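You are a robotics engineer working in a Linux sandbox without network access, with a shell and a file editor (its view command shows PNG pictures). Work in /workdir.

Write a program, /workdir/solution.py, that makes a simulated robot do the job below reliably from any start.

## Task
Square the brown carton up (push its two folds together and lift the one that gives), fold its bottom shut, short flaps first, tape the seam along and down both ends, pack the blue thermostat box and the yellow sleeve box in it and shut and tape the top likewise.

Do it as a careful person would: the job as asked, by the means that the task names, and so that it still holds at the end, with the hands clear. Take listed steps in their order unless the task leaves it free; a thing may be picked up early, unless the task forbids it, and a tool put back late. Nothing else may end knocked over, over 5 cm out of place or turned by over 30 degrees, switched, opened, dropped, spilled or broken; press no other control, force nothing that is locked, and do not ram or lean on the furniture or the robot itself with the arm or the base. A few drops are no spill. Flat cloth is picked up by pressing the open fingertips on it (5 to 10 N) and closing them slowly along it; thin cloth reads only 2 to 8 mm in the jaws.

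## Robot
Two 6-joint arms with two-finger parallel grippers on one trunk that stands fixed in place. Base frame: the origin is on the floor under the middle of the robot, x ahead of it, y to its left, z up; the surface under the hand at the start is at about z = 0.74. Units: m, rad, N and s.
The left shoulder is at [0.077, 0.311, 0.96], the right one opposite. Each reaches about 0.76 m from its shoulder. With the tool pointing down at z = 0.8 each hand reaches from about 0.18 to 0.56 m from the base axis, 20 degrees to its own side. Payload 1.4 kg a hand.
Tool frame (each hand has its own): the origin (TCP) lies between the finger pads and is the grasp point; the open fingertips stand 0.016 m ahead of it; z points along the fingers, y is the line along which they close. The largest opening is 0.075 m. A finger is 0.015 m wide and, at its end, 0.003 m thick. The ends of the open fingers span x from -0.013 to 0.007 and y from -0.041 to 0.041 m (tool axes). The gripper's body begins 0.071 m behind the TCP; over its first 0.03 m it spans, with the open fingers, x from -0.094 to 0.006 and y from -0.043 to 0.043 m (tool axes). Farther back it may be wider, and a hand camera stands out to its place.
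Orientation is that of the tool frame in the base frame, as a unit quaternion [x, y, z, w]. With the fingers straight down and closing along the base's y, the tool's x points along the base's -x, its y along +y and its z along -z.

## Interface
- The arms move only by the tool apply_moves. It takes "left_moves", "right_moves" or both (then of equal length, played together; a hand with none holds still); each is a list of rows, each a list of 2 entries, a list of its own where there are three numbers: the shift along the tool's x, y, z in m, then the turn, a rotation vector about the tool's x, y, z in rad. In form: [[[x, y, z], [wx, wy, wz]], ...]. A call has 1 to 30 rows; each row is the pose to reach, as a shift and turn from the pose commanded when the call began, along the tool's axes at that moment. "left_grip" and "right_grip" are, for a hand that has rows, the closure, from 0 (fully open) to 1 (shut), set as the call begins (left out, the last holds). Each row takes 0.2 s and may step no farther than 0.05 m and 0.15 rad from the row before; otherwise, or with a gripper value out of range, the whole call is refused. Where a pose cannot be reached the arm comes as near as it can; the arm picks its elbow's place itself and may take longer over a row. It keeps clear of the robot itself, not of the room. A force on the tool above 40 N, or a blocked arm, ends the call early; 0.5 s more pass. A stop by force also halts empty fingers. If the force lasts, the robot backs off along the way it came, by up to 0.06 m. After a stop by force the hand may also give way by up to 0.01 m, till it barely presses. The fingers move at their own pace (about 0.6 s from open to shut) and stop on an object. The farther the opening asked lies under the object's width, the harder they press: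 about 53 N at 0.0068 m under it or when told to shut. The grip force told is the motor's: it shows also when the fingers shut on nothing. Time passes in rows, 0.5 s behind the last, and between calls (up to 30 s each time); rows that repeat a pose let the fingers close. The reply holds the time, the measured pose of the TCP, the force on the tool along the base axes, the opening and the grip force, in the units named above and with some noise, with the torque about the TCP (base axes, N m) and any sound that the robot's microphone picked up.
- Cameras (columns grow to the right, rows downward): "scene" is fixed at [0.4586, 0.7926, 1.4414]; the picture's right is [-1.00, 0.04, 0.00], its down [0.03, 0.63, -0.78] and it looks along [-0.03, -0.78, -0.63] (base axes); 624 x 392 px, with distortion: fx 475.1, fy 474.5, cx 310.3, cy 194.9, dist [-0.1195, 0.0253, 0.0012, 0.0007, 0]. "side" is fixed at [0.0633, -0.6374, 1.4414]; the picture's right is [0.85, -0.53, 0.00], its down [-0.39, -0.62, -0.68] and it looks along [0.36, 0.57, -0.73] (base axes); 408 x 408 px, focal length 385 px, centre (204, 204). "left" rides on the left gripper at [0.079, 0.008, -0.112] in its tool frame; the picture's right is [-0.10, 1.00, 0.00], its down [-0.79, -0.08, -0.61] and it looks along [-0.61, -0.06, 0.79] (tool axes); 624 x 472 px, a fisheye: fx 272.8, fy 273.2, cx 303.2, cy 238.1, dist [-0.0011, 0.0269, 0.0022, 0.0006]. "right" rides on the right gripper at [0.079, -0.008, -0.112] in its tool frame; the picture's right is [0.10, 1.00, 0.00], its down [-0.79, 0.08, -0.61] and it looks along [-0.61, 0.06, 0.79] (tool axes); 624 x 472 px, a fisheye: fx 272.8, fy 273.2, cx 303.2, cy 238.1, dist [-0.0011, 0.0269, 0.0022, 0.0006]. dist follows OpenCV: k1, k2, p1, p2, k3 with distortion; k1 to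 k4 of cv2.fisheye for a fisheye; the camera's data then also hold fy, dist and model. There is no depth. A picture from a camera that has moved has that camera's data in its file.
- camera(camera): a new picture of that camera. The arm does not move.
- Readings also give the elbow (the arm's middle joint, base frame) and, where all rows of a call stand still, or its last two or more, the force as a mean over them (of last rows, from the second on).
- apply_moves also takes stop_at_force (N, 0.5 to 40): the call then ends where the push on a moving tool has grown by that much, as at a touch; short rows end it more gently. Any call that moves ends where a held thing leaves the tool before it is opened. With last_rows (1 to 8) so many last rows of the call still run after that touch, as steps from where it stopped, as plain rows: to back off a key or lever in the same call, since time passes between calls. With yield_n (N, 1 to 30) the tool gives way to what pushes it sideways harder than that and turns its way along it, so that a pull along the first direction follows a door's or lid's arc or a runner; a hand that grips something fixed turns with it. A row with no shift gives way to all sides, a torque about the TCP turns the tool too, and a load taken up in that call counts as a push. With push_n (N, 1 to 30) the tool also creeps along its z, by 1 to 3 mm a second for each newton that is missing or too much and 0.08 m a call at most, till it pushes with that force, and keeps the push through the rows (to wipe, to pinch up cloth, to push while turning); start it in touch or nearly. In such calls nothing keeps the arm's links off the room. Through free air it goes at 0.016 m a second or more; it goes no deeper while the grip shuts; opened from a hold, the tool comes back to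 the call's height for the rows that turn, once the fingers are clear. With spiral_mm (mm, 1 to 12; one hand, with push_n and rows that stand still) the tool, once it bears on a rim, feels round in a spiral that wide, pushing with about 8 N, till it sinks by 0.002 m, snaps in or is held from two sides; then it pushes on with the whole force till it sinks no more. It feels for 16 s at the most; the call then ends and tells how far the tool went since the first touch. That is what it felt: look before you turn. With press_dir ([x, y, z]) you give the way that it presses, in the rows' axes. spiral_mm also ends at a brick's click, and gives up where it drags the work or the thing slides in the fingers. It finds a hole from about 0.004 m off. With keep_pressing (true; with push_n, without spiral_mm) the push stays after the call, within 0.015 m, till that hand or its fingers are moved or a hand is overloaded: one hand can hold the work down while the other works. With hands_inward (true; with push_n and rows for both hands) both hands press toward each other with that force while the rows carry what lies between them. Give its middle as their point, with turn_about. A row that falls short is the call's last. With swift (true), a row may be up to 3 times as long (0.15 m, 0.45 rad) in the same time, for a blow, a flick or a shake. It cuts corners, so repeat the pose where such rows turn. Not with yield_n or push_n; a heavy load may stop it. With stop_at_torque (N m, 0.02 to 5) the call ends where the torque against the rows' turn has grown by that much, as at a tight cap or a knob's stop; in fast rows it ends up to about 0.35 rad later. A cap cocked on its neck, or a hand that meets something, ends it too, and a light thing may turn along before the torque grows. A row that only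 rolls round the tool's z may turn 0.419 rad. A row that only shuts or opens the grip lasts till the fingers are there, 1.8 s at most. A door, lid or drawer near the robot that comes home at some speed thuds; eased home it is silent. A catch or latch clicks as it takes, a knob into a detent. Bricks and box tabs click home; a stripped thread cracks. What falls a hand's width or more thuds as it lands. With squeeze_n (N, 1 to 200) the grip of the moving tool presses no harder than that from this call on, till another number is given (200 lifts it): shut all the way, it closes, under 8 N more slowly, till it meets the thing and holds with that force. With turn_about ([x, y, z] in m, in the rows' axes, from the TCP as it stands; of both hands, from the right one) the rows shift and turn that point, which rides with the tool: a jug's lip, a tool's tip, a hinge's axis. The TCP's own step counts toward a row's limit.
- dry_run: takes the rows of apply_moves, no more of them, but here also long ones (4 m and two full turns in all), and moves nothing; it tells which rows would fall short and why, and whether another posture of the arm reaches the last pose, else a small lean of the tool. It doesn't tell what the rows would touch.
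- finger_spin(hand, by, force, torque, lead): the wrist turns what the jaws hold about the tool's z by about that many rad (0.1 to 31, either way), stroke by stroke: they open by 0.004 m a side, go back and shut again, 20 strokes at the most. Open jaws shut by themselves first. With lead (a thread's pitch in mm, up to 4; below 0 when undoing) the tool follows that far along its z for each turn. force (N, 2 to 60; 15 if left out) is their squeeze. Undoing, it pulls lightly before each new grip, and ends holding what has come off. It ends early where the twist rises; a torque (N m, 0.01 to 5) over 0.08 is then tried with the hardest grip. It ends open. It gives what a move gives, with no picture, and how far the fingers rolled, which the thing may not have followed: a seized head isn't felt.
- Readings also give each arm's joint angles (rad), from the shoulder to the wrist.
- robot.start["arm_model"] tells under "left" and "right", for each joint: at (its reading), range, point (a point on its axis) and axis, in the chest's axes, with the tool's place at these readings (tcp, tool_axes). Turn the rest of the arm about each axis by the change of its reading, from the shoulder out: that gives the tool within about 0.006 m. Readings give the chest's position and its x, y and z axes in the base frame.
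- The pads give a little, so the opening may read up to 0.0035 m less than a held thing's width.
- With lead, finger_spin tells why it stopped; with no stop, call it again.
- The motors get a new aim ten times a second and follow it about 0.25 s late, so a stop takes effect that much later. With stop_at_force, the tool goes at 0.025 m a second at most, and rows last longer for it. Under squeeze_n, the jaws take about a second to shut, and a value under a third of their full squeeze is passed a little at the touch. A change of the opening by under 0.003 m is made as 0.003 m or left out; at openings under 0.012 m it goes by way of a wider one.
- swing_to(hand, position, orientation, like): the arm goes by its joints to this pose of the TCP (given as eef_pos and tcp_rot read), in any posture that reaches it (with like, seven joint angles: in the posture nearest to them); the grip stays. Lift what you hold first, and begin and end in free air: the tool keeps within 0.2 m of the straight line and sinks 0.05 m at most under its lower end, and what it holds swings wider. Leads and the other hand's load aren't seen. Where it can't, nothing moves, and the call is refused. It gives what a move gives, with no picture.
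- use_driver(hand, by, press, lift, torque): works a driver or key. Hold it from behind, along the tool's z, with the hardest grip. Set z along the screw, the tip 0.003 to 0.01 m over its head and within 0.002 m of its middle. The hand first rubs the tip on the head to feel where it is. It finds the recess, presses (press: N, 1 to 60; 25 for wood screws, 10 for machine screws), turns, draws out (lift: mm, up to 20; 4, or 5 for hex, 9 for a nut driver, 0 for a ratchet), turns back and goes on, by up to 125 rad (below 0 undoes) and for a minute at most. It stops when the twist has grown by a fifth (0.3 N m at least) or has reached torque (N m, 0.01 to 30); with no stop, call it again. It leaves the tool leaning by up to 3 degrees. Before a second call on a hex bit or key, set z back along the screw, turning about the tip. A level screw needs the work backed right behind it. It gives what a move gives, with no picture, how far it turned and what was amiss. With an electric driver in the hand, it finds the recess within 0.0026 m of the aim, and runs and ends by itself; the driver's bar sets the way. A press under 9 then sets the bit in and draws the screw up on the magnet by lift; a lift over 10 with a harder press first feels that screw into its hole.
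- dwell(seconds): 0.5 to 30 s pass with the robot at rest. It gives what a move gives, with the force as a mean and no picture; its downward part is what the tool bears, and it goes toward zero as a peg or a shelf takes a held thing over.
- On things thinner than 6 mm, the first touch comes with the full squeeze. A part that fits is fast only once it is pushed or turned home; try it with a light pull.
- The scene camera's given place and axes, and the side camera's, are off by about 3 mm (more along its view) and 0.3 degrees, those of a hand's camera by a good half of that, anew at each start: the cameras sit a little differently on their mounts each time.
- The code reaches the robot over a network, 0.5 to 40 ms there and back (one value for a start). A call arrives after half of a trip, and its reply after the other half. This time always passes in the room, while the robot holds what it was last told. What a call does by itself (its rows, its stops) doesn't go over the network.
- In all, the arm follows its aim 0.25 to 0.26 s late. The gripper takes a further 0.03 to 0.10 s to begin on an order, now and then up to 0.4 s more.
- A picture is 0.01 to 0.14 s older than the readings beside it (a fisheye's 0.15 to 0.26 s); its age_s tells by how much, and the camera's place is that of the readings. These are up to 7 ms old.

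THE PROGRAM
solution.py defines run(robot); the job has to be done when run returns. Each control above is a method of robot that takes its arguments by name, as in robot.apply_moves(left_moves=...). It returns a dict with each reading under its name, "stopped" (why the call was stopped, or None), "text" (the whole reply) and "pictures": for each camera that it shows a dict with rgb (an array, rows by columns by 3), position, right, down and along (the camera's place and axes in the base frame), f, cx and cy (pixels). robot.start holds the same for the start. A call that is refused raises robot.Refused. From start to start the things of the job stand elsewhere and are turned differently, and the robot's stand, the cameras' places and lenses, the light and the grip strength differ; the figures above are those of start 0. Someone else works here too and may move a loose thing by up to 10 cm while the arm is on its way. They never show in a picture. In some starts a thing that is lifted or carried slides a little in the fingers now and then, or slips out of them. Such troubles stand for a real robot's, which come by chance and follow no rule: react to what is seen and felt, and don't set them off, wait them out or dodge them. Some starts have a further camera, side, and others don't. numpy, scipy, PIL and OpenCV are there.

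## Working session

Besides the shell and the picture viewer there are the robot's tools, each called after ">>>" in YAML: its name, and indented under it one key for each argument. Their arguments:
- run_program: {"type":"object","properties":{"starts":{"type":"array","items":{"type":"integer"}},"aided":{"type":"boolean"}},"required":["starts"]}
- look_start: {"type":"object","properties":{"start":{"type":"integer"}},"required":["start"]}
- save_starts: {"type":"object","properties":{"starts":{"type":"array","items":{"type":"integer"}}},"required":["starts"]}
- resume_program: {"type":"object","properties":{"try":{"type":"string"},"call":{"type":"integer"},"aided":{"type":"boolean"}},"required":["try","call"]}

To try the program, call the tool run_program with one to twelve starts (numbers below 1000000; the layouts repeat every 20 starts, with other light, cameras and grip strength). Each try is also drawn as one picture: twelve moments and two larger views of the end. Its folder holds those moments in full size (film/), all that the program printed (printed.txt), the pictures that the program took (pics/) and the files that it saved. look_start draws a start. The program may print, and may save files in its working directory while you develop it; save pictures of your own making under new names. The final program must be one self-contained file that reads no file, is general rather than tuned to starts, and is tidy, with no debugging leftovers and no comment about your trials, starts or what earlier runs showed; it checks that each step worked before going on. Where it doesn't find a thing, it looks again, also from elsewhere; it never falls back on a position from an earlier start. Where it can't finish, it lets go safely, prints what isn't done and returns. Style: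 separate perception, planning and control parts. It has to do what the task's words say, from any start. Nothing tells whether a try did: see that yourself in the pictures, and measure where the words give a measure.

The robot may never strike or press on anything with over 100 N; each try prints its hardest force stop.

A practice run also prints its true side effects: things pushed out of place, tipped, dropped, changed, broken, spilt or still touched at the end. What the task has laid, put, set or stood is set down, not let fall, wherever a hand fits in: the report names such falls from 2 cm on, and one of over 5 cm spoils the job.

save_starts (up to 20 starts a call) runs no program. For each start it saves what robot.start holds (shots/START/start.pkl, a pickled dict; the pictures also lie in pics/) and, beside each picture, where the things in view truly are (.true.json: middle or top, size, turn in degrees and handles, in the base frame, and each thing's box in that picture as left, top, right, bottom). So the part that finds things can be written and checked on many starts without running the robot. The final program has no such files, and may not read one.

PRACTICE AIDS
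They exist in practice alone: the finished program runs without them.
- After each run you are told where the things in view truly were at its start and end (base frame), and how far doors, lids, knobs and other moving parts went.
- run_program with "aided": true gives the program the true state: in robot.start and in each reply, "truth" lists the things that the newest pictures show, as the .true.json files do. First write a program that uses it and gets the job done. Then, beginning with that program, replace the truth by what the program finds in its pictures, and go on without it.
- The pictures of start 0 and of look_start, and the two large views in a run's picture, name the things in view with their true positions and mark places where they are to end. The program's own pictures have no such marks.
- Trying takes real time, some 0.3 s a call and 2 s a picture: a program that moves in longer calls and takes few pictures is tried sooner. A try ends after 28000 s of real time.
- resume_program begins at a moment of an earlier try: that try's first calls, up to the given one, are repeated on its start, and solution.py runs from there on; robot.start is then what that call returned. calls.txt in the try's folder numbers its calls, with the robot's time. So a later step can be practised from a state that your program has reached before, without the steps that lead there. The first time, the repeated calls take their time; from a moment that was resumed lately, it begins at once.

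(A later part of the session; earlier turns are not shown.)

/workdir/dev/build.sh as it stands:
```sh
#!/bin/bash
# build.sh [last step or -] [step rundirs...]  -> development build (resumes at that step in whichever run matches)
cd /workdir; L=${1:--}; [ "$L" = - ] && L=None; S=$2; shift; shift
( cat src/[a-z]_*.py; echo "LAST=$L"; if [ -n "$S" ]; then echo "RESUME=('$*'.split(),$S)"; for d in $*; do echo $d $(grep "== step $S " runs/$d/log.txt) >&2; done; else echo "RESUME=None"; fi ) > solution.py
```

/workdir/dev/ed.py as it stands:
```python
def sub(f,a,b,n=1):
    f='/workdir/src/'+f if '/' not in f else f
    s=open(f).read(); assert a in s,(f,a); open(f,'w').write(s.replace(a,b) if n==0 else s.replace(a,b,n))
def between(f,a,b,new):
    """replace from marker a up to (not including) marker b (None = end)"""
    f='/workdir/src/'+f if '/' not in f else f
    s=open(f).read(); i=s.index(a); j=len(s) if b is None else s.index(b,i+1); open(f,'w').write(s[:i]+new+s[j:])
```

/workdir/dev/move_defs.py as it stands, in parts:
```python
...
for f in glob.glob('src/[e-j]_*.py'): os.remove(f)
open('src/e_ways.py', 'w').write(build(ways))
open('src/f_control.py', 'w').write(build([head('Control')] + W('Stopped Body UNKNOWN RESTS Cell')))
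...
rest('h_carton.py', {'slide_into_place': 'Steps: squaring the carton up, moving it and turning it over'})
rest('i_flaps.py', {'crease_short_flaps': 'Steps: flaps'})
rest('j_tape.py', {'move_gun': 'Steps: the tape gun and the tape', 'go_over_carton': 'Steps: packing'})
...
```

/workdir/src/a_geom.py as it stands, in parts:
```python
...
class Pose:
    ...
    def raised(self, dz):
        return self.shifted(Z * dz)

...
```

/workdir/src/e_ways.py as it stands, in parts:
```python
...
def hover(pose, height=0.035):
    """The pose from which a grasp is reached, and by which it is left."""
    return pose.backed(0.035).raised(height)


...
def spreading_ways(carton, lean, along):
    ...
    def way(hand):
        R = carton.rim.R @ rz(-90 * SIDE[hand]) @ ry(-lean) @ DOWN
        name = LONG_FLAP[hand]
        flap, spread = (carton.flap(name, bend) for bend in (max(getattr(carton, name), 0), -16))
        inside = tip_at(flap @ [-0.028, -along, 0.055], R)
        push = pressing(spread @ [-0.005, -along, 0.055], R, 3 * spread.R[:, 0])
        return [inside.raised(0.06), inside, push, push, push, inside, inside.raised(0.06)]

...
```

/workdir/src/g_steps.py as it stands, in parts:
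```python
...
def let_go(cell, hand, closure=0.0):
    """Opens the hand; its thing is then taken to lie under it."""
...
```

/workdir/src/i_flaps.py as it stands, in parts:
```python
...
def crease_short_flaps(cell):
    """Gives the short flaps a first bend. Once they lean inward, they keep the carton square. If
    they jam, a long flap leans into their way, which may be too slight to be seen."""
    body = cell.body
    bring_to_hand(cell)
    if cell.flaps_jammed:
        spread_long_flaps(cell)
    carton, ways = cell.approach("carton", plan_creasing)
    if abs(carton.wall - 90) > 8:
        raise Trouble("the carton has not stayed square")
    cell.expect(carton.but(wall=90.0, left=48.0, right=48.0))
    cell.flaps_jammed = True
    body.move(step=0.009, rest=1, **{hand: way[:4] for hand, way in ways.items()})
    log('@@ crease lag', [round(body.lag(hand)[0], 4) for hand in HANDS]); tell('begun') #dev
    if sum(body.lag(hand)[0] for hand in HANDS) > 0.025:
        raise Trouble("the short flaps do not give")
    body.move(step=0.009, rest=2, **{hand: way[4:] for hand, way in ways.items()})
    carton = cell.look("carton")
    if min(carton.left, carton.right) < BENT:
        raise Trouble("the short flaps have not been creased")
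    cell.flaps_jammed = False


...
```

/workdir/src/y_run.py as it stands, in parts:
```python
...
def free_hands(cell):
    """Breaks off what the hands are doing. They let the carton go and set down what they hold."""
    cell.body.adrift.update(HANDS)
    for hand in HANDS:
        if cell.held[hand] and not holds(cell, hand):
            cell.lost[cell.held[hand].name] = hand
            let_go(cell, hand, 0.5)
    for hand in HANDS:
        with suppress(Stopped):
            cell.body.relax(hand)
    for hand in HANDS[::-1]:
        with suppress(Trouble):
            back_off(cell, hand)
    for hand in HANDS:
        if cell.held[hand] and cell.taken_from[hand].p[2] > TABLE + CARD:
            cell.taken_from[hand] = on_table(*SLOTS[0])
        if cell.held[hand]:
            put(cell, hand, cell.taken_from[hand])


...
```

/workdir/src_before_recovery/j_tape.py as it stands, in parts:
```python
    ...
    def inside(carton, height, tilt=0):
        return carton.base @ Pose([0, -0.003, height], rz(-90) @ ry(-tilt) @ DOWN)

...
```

>>> resume_program:
  try: "103_start4004"
  call: 296

```text
start 4004: the program crashed; ended at 561 s after 3 calls; force stops 0; side effects: pk thermostats broken; pk thermostats is still touched; picture: runs/116_start4004/film.png
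truly, at the start (base frame, m): brown carton middle [0.314, -0.172, 0.742], turned -84.0 degrees; blue thermostat box middle [0.305, 0.028, 0.76], turned -161.0 degrees; brown carton inside top [0.27, -0.177, 0.818], turned -84.0 degrees; yellow sleeve box middle [0.371, 0.174, 0.76], turned 172.0 degrees; brown carton back top flap middle [0.418, -0.312, 0.751], turned to 0.0 degrees (shut 90.0, open 0.0); brown carton back wall middle [0.33, -0.321, 0.751], turned to 178.0 degrees (shut 90.0, open 0.0); brown carton front top flap middle [0.403, -0.163, 0.742], turned to 0.0 degrees (shut 90.0, open 0.0); brown carton left top flap middle [0.396, -0.133, 0.748], turned to 0.0 degrees (shut 90.0, open 0.0); brown carton left wall middle [0.311, -0.142, 0.748], turned to 2.0 degrees (shut 90.0, open 0.0); brown carton right top flap middle [0.417, -0.342, 0.744], turned to -0.0 degrees (shut 90.0, open 0.0); brown carton right wall middle [0.333, -0.351, 0.744], turned to 2.0 degrees (shut 90.0, open 0.0); brown carton back bottom flap middle [0.241, -0.33, 0.751], turned to 0.0 degrees (shut 90.0, open 0.0); brown carton front bottom flap middle [0.226, -0.181, 0.742], turned to 0.0 degrees (shut 90.0, open 0.0); brown carton left bottom flap middle [0.227, -0.151, 0.748], turned to 0.0 degrees (shut 90.0, open 0.0); brown carton right bottom flap middle [0.248, -0.36, 0.744], turned to -0.0 degrees (shut 90.0, open 0.0); leaflet middle [0.586, -0.114, 0.873], turned -89.0 degrees
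truly, at the end (base frame, m): brown carton middle [0.433, 0.02, 0.792], turned -70.0 degrees; blue thermostat box middle [0.499, 0.199, 0.794], turned -180.0 degrees; yellow sleeve box middle [0.334, 0.204, 0.76], turned 180.0 degrees; brown carton right top flap middle [0.397, -0.107, 0.877], turned to 0.7 degrees (shut 90.0, open 0.0); brown carton left wall middle [0.325, 0.094, 0.792], turned to 89.6 degrees (shut 90.0, open 0.0); brown carton front top flap middle [0.431, 0.019, 0.881], turned to 4.4 degrees (shut 90.0, open 0.0); brown carton left top flap middle [0.325, 0.093, 0.877], turned to 1.2 degrees (shut 90.0, open 0.0); brown carton left bottom flap middle [0.338, 0.058, 0.746], turned to 89.9 degrees (shut 90.0, open 0.0); brown carton front bottom flap middle [0.397, 0.007, 0.742], turned to 90.2 degrees (shut 90.0, open 0.0); brown carton right wall middle [0.397, -0.107, 0.792], turned to 89.6 degrees (shut 90.0, open 0.0); brown carton back top flap middle [0.29, -0.033, 0.881], turned to 1.3 degrees (shut 90.0, open 0.0); leaflet middle [0.629, -0.11, 0.873], turned -85.0 degrees; brown carton back bottom flap middle [0.325, -0.02, 0.742], turned to 90.2 degrees (shut 90.0, open 0.0); brown carton right bottom flap middle [0.384, -0.072, 0.746], turned to 89.9 degrees (shut 90.0, open 0.0); brown carton back wall middle [0.289, -0.033, 0.792], turned to 90.4 degrees (shut 90.0, open 0.0); red tape gun middle [0.361, -0.584, 0.769], turned 34.0 degrees
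truly, parts that move: brown carton back top flap turns from 90 (shut) to 0 (open) degrees: 0 at the start, -0.9 to 3.2 on the way, 1.3 at the end; brown carton back wall turns from 90 (shut) to 0 (open) degrees: 178 at the start, 86.3 to 178 on the way, 90.4 at the end; brown carton front top flap turns from 90 (shut) to 0 (open) degrees: 0 at the start, 0 to 17.7 on the way, 4.4 at the end; brown carton left top flap turns from 90 (shut) to 0 (open) degrees: 0 at the start, -1 to 2.6 on the way, 1.2 at the end; brown carton left wall turns from 90 (shut) to 0 (open) degrees: 2 at the start, 2 to 93.7 on the way, 89.6 at the end; brown carton right top flap turns from 90 (shut) to 0 (open) degrees: -0 at the start, -0 to 1.2 on the way, 0.7 at the end; brown carton right wall turns from 90 (shut) to 0 (open) degrees: 2 at the start, 2 to 93.7 on the way, 89.6 at the end; brown carton back bottom flap turns from 90 (shut) to 0 (open) degrees: 0 at the start, -44.9 to 90.3 on the way, 90.2 at the end
clock: 561.0
left_eef_pos: [0.4962, 0.197, 0.8063]
left_wrist_force: [6.0, -0.9, -3.4]
left_mean force: [3.38, -0.68, -4.27]
left_moment: [-0.05, 0.0, 0.01]
left_gripper_width: 0.047
left_grasp_force: 46.7
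left_joint angles: [0.209, 0.988, 0.0, 1.056, 1.075, 1.564, 0.197]
right_eef_pos: [0.4325, -0.2459, 0.9832]
right_wrist_force: [-0.8, 0.3, -2.3]
right_mean force: [-0.28, 0.44, -1.82]
right_moment: [-0.03, 0.01, -0.04]
right_gripper_width: 0.0
right_grasp_force: 43.1
right_joint angles: [-0.12, 0.408, 0.0, 1.422, 1.286, 0.724, -1.122]
left joints allow a turn about the tool's z of: [2.269, -1.92]
heard: crack
probe only
```

```bash
cd /workdir && python3 - <<'E'
exec(open('dev/ed.py').read())
sub('y_run.py',"            let_go(cell, hand, 0.5)","            let_go(cell, hand, 0.5 if cell.body.opening[hand] < 0.03 else 0.0)")
E
dev/build.sh 14 12 x_jam
```

```text
grep: runs/x_jam/log.txt: No such file or directory
x_jam
```

>>> resume_program:
  try: "103_start4004"
  call: 339
  aided: true

```text
start 4004: the program ran to its end; ended at 817 s after 84 calls; force stops 0; side effects: pk thermostats broken; picture: runs/117_start4004/film.png
truly, at the start (base frame, m): brown carton middle [0.314, -0.172, 0.742], turned -84.0 degrees; blue thermostat box middle [0.305, 0.028, 0.76], turned -161.0 degrees; brown carton inside top [0.27, -0.177, 0.818], turned -84.0 degrees; yellow sleeve box middle [0.371, 0.174, 0.76], turned 172.0 degrees; brown carton back top flap middle [0.418, -0.312, 0.751], turned to 0.0 degrees (shut 90.0, open 0.0); brown carton back wall middle [0.33, -0.321, 0.751], turned to 178.0 degrees (shut 90.0, open 0.0); brown carton front top flap middle [0.403, -0.163, 0.742], turned to 0.0 degrees (shut 90.0, open 0.0); brown carton left top flap middle [0.396, -0.133, 0.748], turned to 0.0 degrees (shut 90.0, open 0.0); brown carton left wall middle [0.311, -0.142, 0.748], turned to 2.0 degrees (shut 90.0, open 0.0); brown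 carton right top flap middle [0.417, -0.342, 0.744], turned to -0.0 degrees (shut 90.0, open 0.0); brown carton right wall middle [0.333, -0.351, 0.744], turned to 2.0 degrees (shut 90.0, open 0.0); brown carton back bottom flap middle [0.241, -0.33, 0.751], turned to 0.0 degrees (shut 90.0, open 0.0); brown carton front bottom flap middle [0.226, -0.181, 0.742], turned to 0.0 degrees (shut 90.0, open 0.0); brown carton left bottom flap middle [0.227, -0.151, 0.748], turned to 0.0 degrees (shut 90.0, open 0.0); brown carton right bottom flap middle [0.248, -0.36, 0.744], turned to -0.0 degrees (shut 90.0, open 0.0); leaflet middle [0.586, -0.114, 0.873], turned -89.0 degrees
truly, at the end (base frame, m): brown carton middle [0.424, -0.102, 0.792], turned -60.0 degrees; brown carton inside top [0.358, -0.14, 0.748], turned -60.0 degrees; yellow sleeve box middle [0.363, -0.143, 0.807], turned 118.0 degrees; brown carton left top flap middle [0.324, -0.081, 0.842], turned to 86.3 degrees (shut 90.0, open 0.0); brown carton left wall middle [0.305, -0.048, 0.792], turned to 89.5 degrees (shut 90.0, open 0.0); brown carton back top flap middle [0.31, -0.168, 0.874], turned to 35.2 degrees (shut 90.0, open 0.0); brown carton right top flap middle [0.392, -0.201, 0.842], turned to 85.9 degrees (shut 90.0, open 0.0); brown carton front top flap middle [0.403, -0.114, 0.873], turned to 39.3 degrees (shut 90.0, open 0.0); brown carton left bottom flap middle [0.324, -0.081, 0.745], turned to 89.7 degrees (shut 90.0, open 0.0); brown carton back wall middle [0.291, -0.179, 0.792], turned to 90.5 degrees (shut 90.0, open 0.0); brown carton right wall middle [0.41, -0.234, 0.792], turned to 89.5 degrees (shut 90.0, open 0.0); brown carton right bottom flap middle [0.391, -0.201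, 0.745], turned to 89.7 degrees (shut 90.0, open 0.0); leaflet middle [0.629, -0.11, 0.873], turned -85.0 degrees; red tape gun middle [0.358, -0.587, 0.769], turned 35.0 degrees
truly, parts that move: brown carton back top flap turns from 90 (shut) to 0 (open) degrees: 0 at the start, -2.8 to 71.2 on the way, 35.2 at the end; brown carton back wall turns from 90 (shut) to 0 (open) degrees: 178 at the start, 90.5 to 178 on the way, 90.5 at the end; brown carton front top flap turns from 90 (shut) to 0 (open) degrees: 0 at the start, -21.9 to 80.5 on the way, 39.3 at the end; brown carton left top flap turns from 90 (shut) to 0 (open) degrees: 0 at the start, 0 to 97.4 on the way, 86.3 at the end; brown carton left wall turns from 90 (shut) to 0 (open) degrees: 2 at the start, 2 to 89.5 on the way, 89.5 at the end; brown carton right top flap turns from 90 (shut) to 0 (open) degrees: -0 at the start, -0 to 93.3 on the way, 85.9 at the end; brown carton right wall turns from 90 (shut) to 0 (open) degrees: 2 at the start, 2 to 89.5 on the way, 89.5 at the end; brown carton back bottom flap turns from 90 (shut) to 0 (open) degrees: 0 at the start, 0 to 90.2 on the way, 90 at the end
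```

```bash
cd /workdir && grep -vE '^choose' runs/117_start4004/log.txt | head -52 | cut -c1-230
```

```text
== step 12 crease_short_flaps at call 340 t=0 real=1
 [341] t=642 l [0.297 0.011 1.039] e[  -9. -107.  133.] 83.5d F[-1. -4.  2.] w0.000
 [342] t=646 r [ 0.362 -0.079  0.964] e[-32.  58.  53.] 65.8d F[ 1. -1.  3.] w0.000
   TEXT ['right hand out of reach, approached as far as the arm can: row 18 (row 18: the arm would meet the other arm; short by 0.003 m and 0.017 rad)']
 [343] t=649 r [ 0.397 -0.135  0.908] e[-0.  2.  1.] 0.4d F[ 0. -0.  2.] w0.000
# [346] fit1 carton q=0.99 sc56/56 le59/61 ri83/83 x=0.355 y=-0.008 yaw=21 near=2 left=3 far=6 right=-0 sd2.1  f[-2  3  0] n[-2  3  0] l[-2  3  0] r[-1  3  0] | bbf=90 fbf=90 ftf=5 lbf=90 lw=90 rbf=90
 [347] t=656 l [0.296 0.013 1.039] e[  -6. -104.  134.] 83.5d F[ 1.  5. -1.] w0.000
 [348] t=659 l [ 0.272 -0.02   1.006] e[-50. -87.  94.] 83.4d F[-0.  2.  1.] w0.000 r [ 0.382 -0.095  0.908] e[ 3. -6. -2.] 1.9d F[-3. -5. -1.] w0.000
@@ crease lag [0.1382, 0.007]
T [349] begun [0.422, 0.036, 0.792] -69.0 90 ftf=5 lbf=90 lw=90 rbf=90 rw=90
!! retry the short flaps do not give
 [350] t=661 l [ 0.179 -0.019  0.99 ] e[-93.   1. -16.] 56.2d F[-1. -5. -0.] w0.000
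   TEXT ["left hand out of reach, approached as far as the arm can: row 9 (row 9: the arm would meet the robot's body; short by 0.01 m and 0.105 rad)"]
 [351] t=665 l [ 0.271 -0.02   1.005] e[-1.  1. -1.] 0.4d F[-1.  2. -3.] w0.000
 [352] t=666 r [ 0.382 -0.095  0.908] e[-0. -1. -1.] 0.5d F[2. 0. 2.] w0.000
 [353] t=667 r [ 0.373 -0.101  0.942] e[-0. -1. -4.] 0.2d F[ 0.  0. -2.] w0.000
 [354] t=672 l [0.273 0.471 0.999] e[ 3.  1. -1.] 0.4d F[-2. -2. -2.] w0.000
 [355] t=676 r [ 0.269 -0.47   0.999] e[-1. -0. -2.] 0.5d F[ 4. -1.  1.] w0.000
# [358] fit2 carton q=0.93 sc53/53 le15/21 ri14/14 x=0.348 y=0.009 yaw=21 near=1 left=0 far=6 right=1 sd3.3  f[-2  1  0] l[-3  0  0] r[-1  1  0] | lw=90
 [359] t=681 l [0.299 0.001 0.972] e[-0. -1.  2.] 0.1d F[ 3. -4.  1.] w0.000
 [360] t=685 l [0.27  0.467 1.001] e[ 0. -3.  1.] 1.1d F[-4. -2. -2.] w0.000
 [361] t=691 r [0.39  0.016 0.969] e[-3.  2.  3.] 0.5d F[-5. -2. -1.] w0.000
# [364] fit3 carton q=0.96 sc48/48 le22/25 ri69/72 x=0.347 y=0.012 yaw=20 near=0 left=0 far=5 right=1 sd3.5  f[-3  3  0] n[-3  5  0] l[-2  3  0] r[-3  3  0] | bbf=90 fbf=90 ftf=5 lbf=90 lw=90
 [365] t=698 r [ 0.271 -0.47   1.   ] e[ 1.  0. -0.] 0.6d F[ 3. -2.  0.] w0.000
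 [366] t=702 l [0.298 0.005 0.974] e[ 1. -1.  6.] 0.5d F[-3.  2. -2.] w0.000
 [367] t=708 l [0.298 0.005 0.974] e[ 1. -1.  6.] 0.5d F[-2.  2. -1.] w0.000 r [ 0.33  -0.235  0.987] e[-1.  0.  2.] 0.5d F[-3. -0. -1.] w0.000
 [368] t=715 l [0.298 0.005 0.974] e[ 1. -1.  6.] 0.5d F[-2.  2. -2.] w0.000 r [0.388 0.002 0.97 ] e[0. 1. 2.] 0.4d F[-9. -4. -2.] w0.000
 [369] t=722 l [0.296 0.003 0.928] e[-1. -3.  3.] 0.3d F[ 1. -0. -3.] w0.000 r [0.39  0.018 0.924] e[-1.  1.  2.] 0.3d F[-7. -2. -1.] w0.000
 [370] t=724 l [0.297 0.003 0.971] e[ 0. -3.  3.] 0.3d F[ 0. -1. -2.] w0.000 r [0.392 0.018 0.967] e[-0.  1. -0.] 0.2d F[-1. -0. -3.] w0.000
T [371] spread [0.421, 0.036, 0.792] -69.0 90 bbf=90 btf=-3 fbf=90 lbf=90 lw=90 rw=90
 [372] t=730 l [0.295 0.134 0.91 ] e[-0. -4.  3.] 0.8d F[-0. -0.  0.] w0.000
 [373] t=735 r [ 0.389 -0.116  0.91 ] e[-1.  1.  3.] 0.6d F[-1.  1.  1.] w0.000
# [376] fit4 carton q=0.94 sc48/48 le74/81 ri75/80 x=0.349 y=0.010 yaw=21 near=-3 left=3 far=-0 right=2 sd1.8  f[0 1 0] n[-1  2  0] l[-1  1  0] r[-1  1  0] | bbf=90 fbf=90 lbf=90 lw=90 rbf=90
 [377] t=738 l [0.309 0.097 0.913] e[-7. 11.  2.] 3.4d F[-1.  3.  1.] w0.000 r [ 0.377 -0.08   0.913] e[ 3. -9.  3.] 3.1d F[ 2. -2.  3.] w0.000
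@@ crease lag [0.0134, 0.0101]
T [378] begun [0.421, 0.036, 0.792] -69.0 90 btf=-3 lbf=90 ltf=12 lw=90 rbf=90 rtf=14 rw=90
 [379] t=743 l [0.316 0.084 0.916] e[-0. -2.  4.] 0.8d F[-2.  2. -2.] w0.000 r [ 0.373 -0.068  0.912] e[-1.  2.  2.] 0.5d F[4. 2. 0.] w0.000
# [382] fit5 carton q=0.98 sc45/45 le121/126 ri120/122 x=0.350 y=0.011 yaw=21 near=-3 left=49 far=-3 right=47 sd2.8  f[1 2 0] n[0 3 0] l[0 2 0] r[1 2 0] | lbf=90 ltf=48 lw=90 rbf=90 rtf=47
== step 13 fold_flaps at call 382 t=743 real=89
 [383] t=747 l [0.282 0.093 0.901] e[-1. -2.  2.] 0.2d F[ 3. -2.  0.] w0.000
 [384] t=752 r [0.355 0.042 0.933] e[-1.  1.  2.] 0.7d F[-5. -1.  0.] w0.000
# [387] fit6 carton q=0.95 sc42/42 le85/95 ri90/92 x=0.350 y=0.009 yaw=21 near=-2 left=48 far=-1 right=47 sd1.9  f[1 0 0] n[0 1 0] l[0 0 0] r[1 0 0] | bbf=90 fbf=90 lbf=90 ltf=48 lw=90 rbf=90 rtf=47
 [388] t=759 l [0.288 0.071 0.893] e[-0. -3.  4.] 0.7d F[ 4. -3. -0.] w0.000 r [0.346 0.057 0.849] e[ 2.  7. 12.] 2.7d F[-0. -1.  8.] w0.000
 [389] t=762 l [0.27  0.103 0.923] e[ 1. -2.  2.] 0.7d F[ 1. -2. -0.] w0.000 r [0.346 0.057 0.849] e[ 2.  7. 12.] 2.7d F[-1. -1.  8.] w0.000
T [390] bar [0.421, 0.036, 0.792] -69.0 90 bbf=90 btf=-3 fbf=90 lbf=90 ltf=96 lw=90 rbf=90 rtf=93 rw=90
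 [391] t=766 l [0.228 0.108 0.919] e[ 0. -1.  1.] 0.5d F[-1. -1.  3.] w0.075
# [393] fit7 carton q=0.86 sc40/42 le61/75 x=0.348 y=0.010 yaw=20 near=-2 far=-0 sd2.5  f[-1  0  0] n[-2  2  0] l[-1  1  0] r[-2  1  0] | bbf=90 fbf=90 lbf=90 ltf=96 lw=90 rbf=90 rtf=93
 [394] t=768 l [0.24  0.067 0.899] e[-2. -2.  2.] 0.4d F[-1.  3.  1.] w0.075
 [395] t=770 l [0.243 0.067 0.899] e[ 0. -1.  2.] 0.6d F[ 1. -0.  0.] w0.003
 [396] t=772 l [0.275 0.079 0.888] e[ 1. -2.  2.] 1.8d F[-6.  3.  4.] w0.003
 [397] t=775 r [ 0.373 -0.008  0.963] e[ 1.  1. -2.] 0.5d F[-3.  1. -4.] w0.000
 [398] t=779 l [0.299 0.086 0.861] e[ 4. -2. 10.] 9.2d F[-2.  4. 15.] w0.003
```

```bash
cd /workdir && python3 - <<'E'
exec(open('dev/ed.py').read())
sub('e_ways.py',"return [inside.raised(0.06), inside, push, push, push, inside, inside.raised(0.06)]","return [hover(inside), inside, push, push, push, inside, hover(inside)]")
sub('i_flaps.py',"way[:4] for hand","way[:5] for hand")
sub('i_flaps.py',"way[4:] for hand","way[5:] for hand")
sub('i_flaps.py',"for hand in HANDS) > 0.025:","for hand in HANDS) > 0.045:")
E
dev/final.sh; awk 'length>100' solution.py; dev/build.sh -; cat dev/lf; cat dev/sm
```

```text
2941 solution.py
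#!/usr/bin/env python3
# lf RUNDIRS : leaflet movement per step, flap bends before creasing, stand-up end
import sys,glob,os,re,numpy as np
os.makedirs('/tmp/mock',exist_ok=True); ds=[os.path.abspath(d) for d in sys.argv[1:]]; os.chdir('/tmp/mock')
exec(''.join(open(f).read() for f in sorted(glob.glob('/workdir/src/[a-z]_*.py'))))
for d in ds:
    o=os.path.basename(d)+' L%d'%(int(d.split('start')[1])%20); p0=None
    for i in range(18):
        f=d+'/step%d.pkl'%i
        if not os.path.exists(f): continue
        cell,k,T=_U(open(f,'rb')).load()
        if 'leaflet' in T:
            p=np.array(T['leaflet']['centre'])
            if p0 is None: o+=' leaf %.3f %.3f %.0f'%(*p[:2],T['leaflet']['yaw'])
            elif np.linalg.norm(p-p0)>.002: o+=' MOVED(step %d) %s'%(i-1,np.round((p-p0)[:2]*1e3))
            p0=p
        if i==12: o+=' tops '+' '.join('%s%.1f'%(n[0],T[n]['now']) for n in sorted(T) if 'top flap' in n)
    L=open(d+'/log.txt').read().split('\n')
    for j,l in enumerate(L):
        if 'stood' in l: o+=' | '+re.sub(r'.*\] e','e',L[j-2])+' '+l.split('stood')[1].split(']')[1]; break
    print(o)
#!/bin/bash
# sm RUNNUMBER [regex] : retries and stops of all its starts, with their step
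for d in /workdir/runs/$1_start*; do echo "${d##*_}:"; awk -v re="${2:-!!|stopped|out of reach|thud}" '/^== step /{s=$3} /^ \[[0-9]+\]/{c=$1} $0 ~ re {print " s" s, c, $0}' $d/log.txt | sed -E 's/ +/ /g; s/; the commanded.*//' | cut -c1-${W:-130} | head -${N:-12}; done
```

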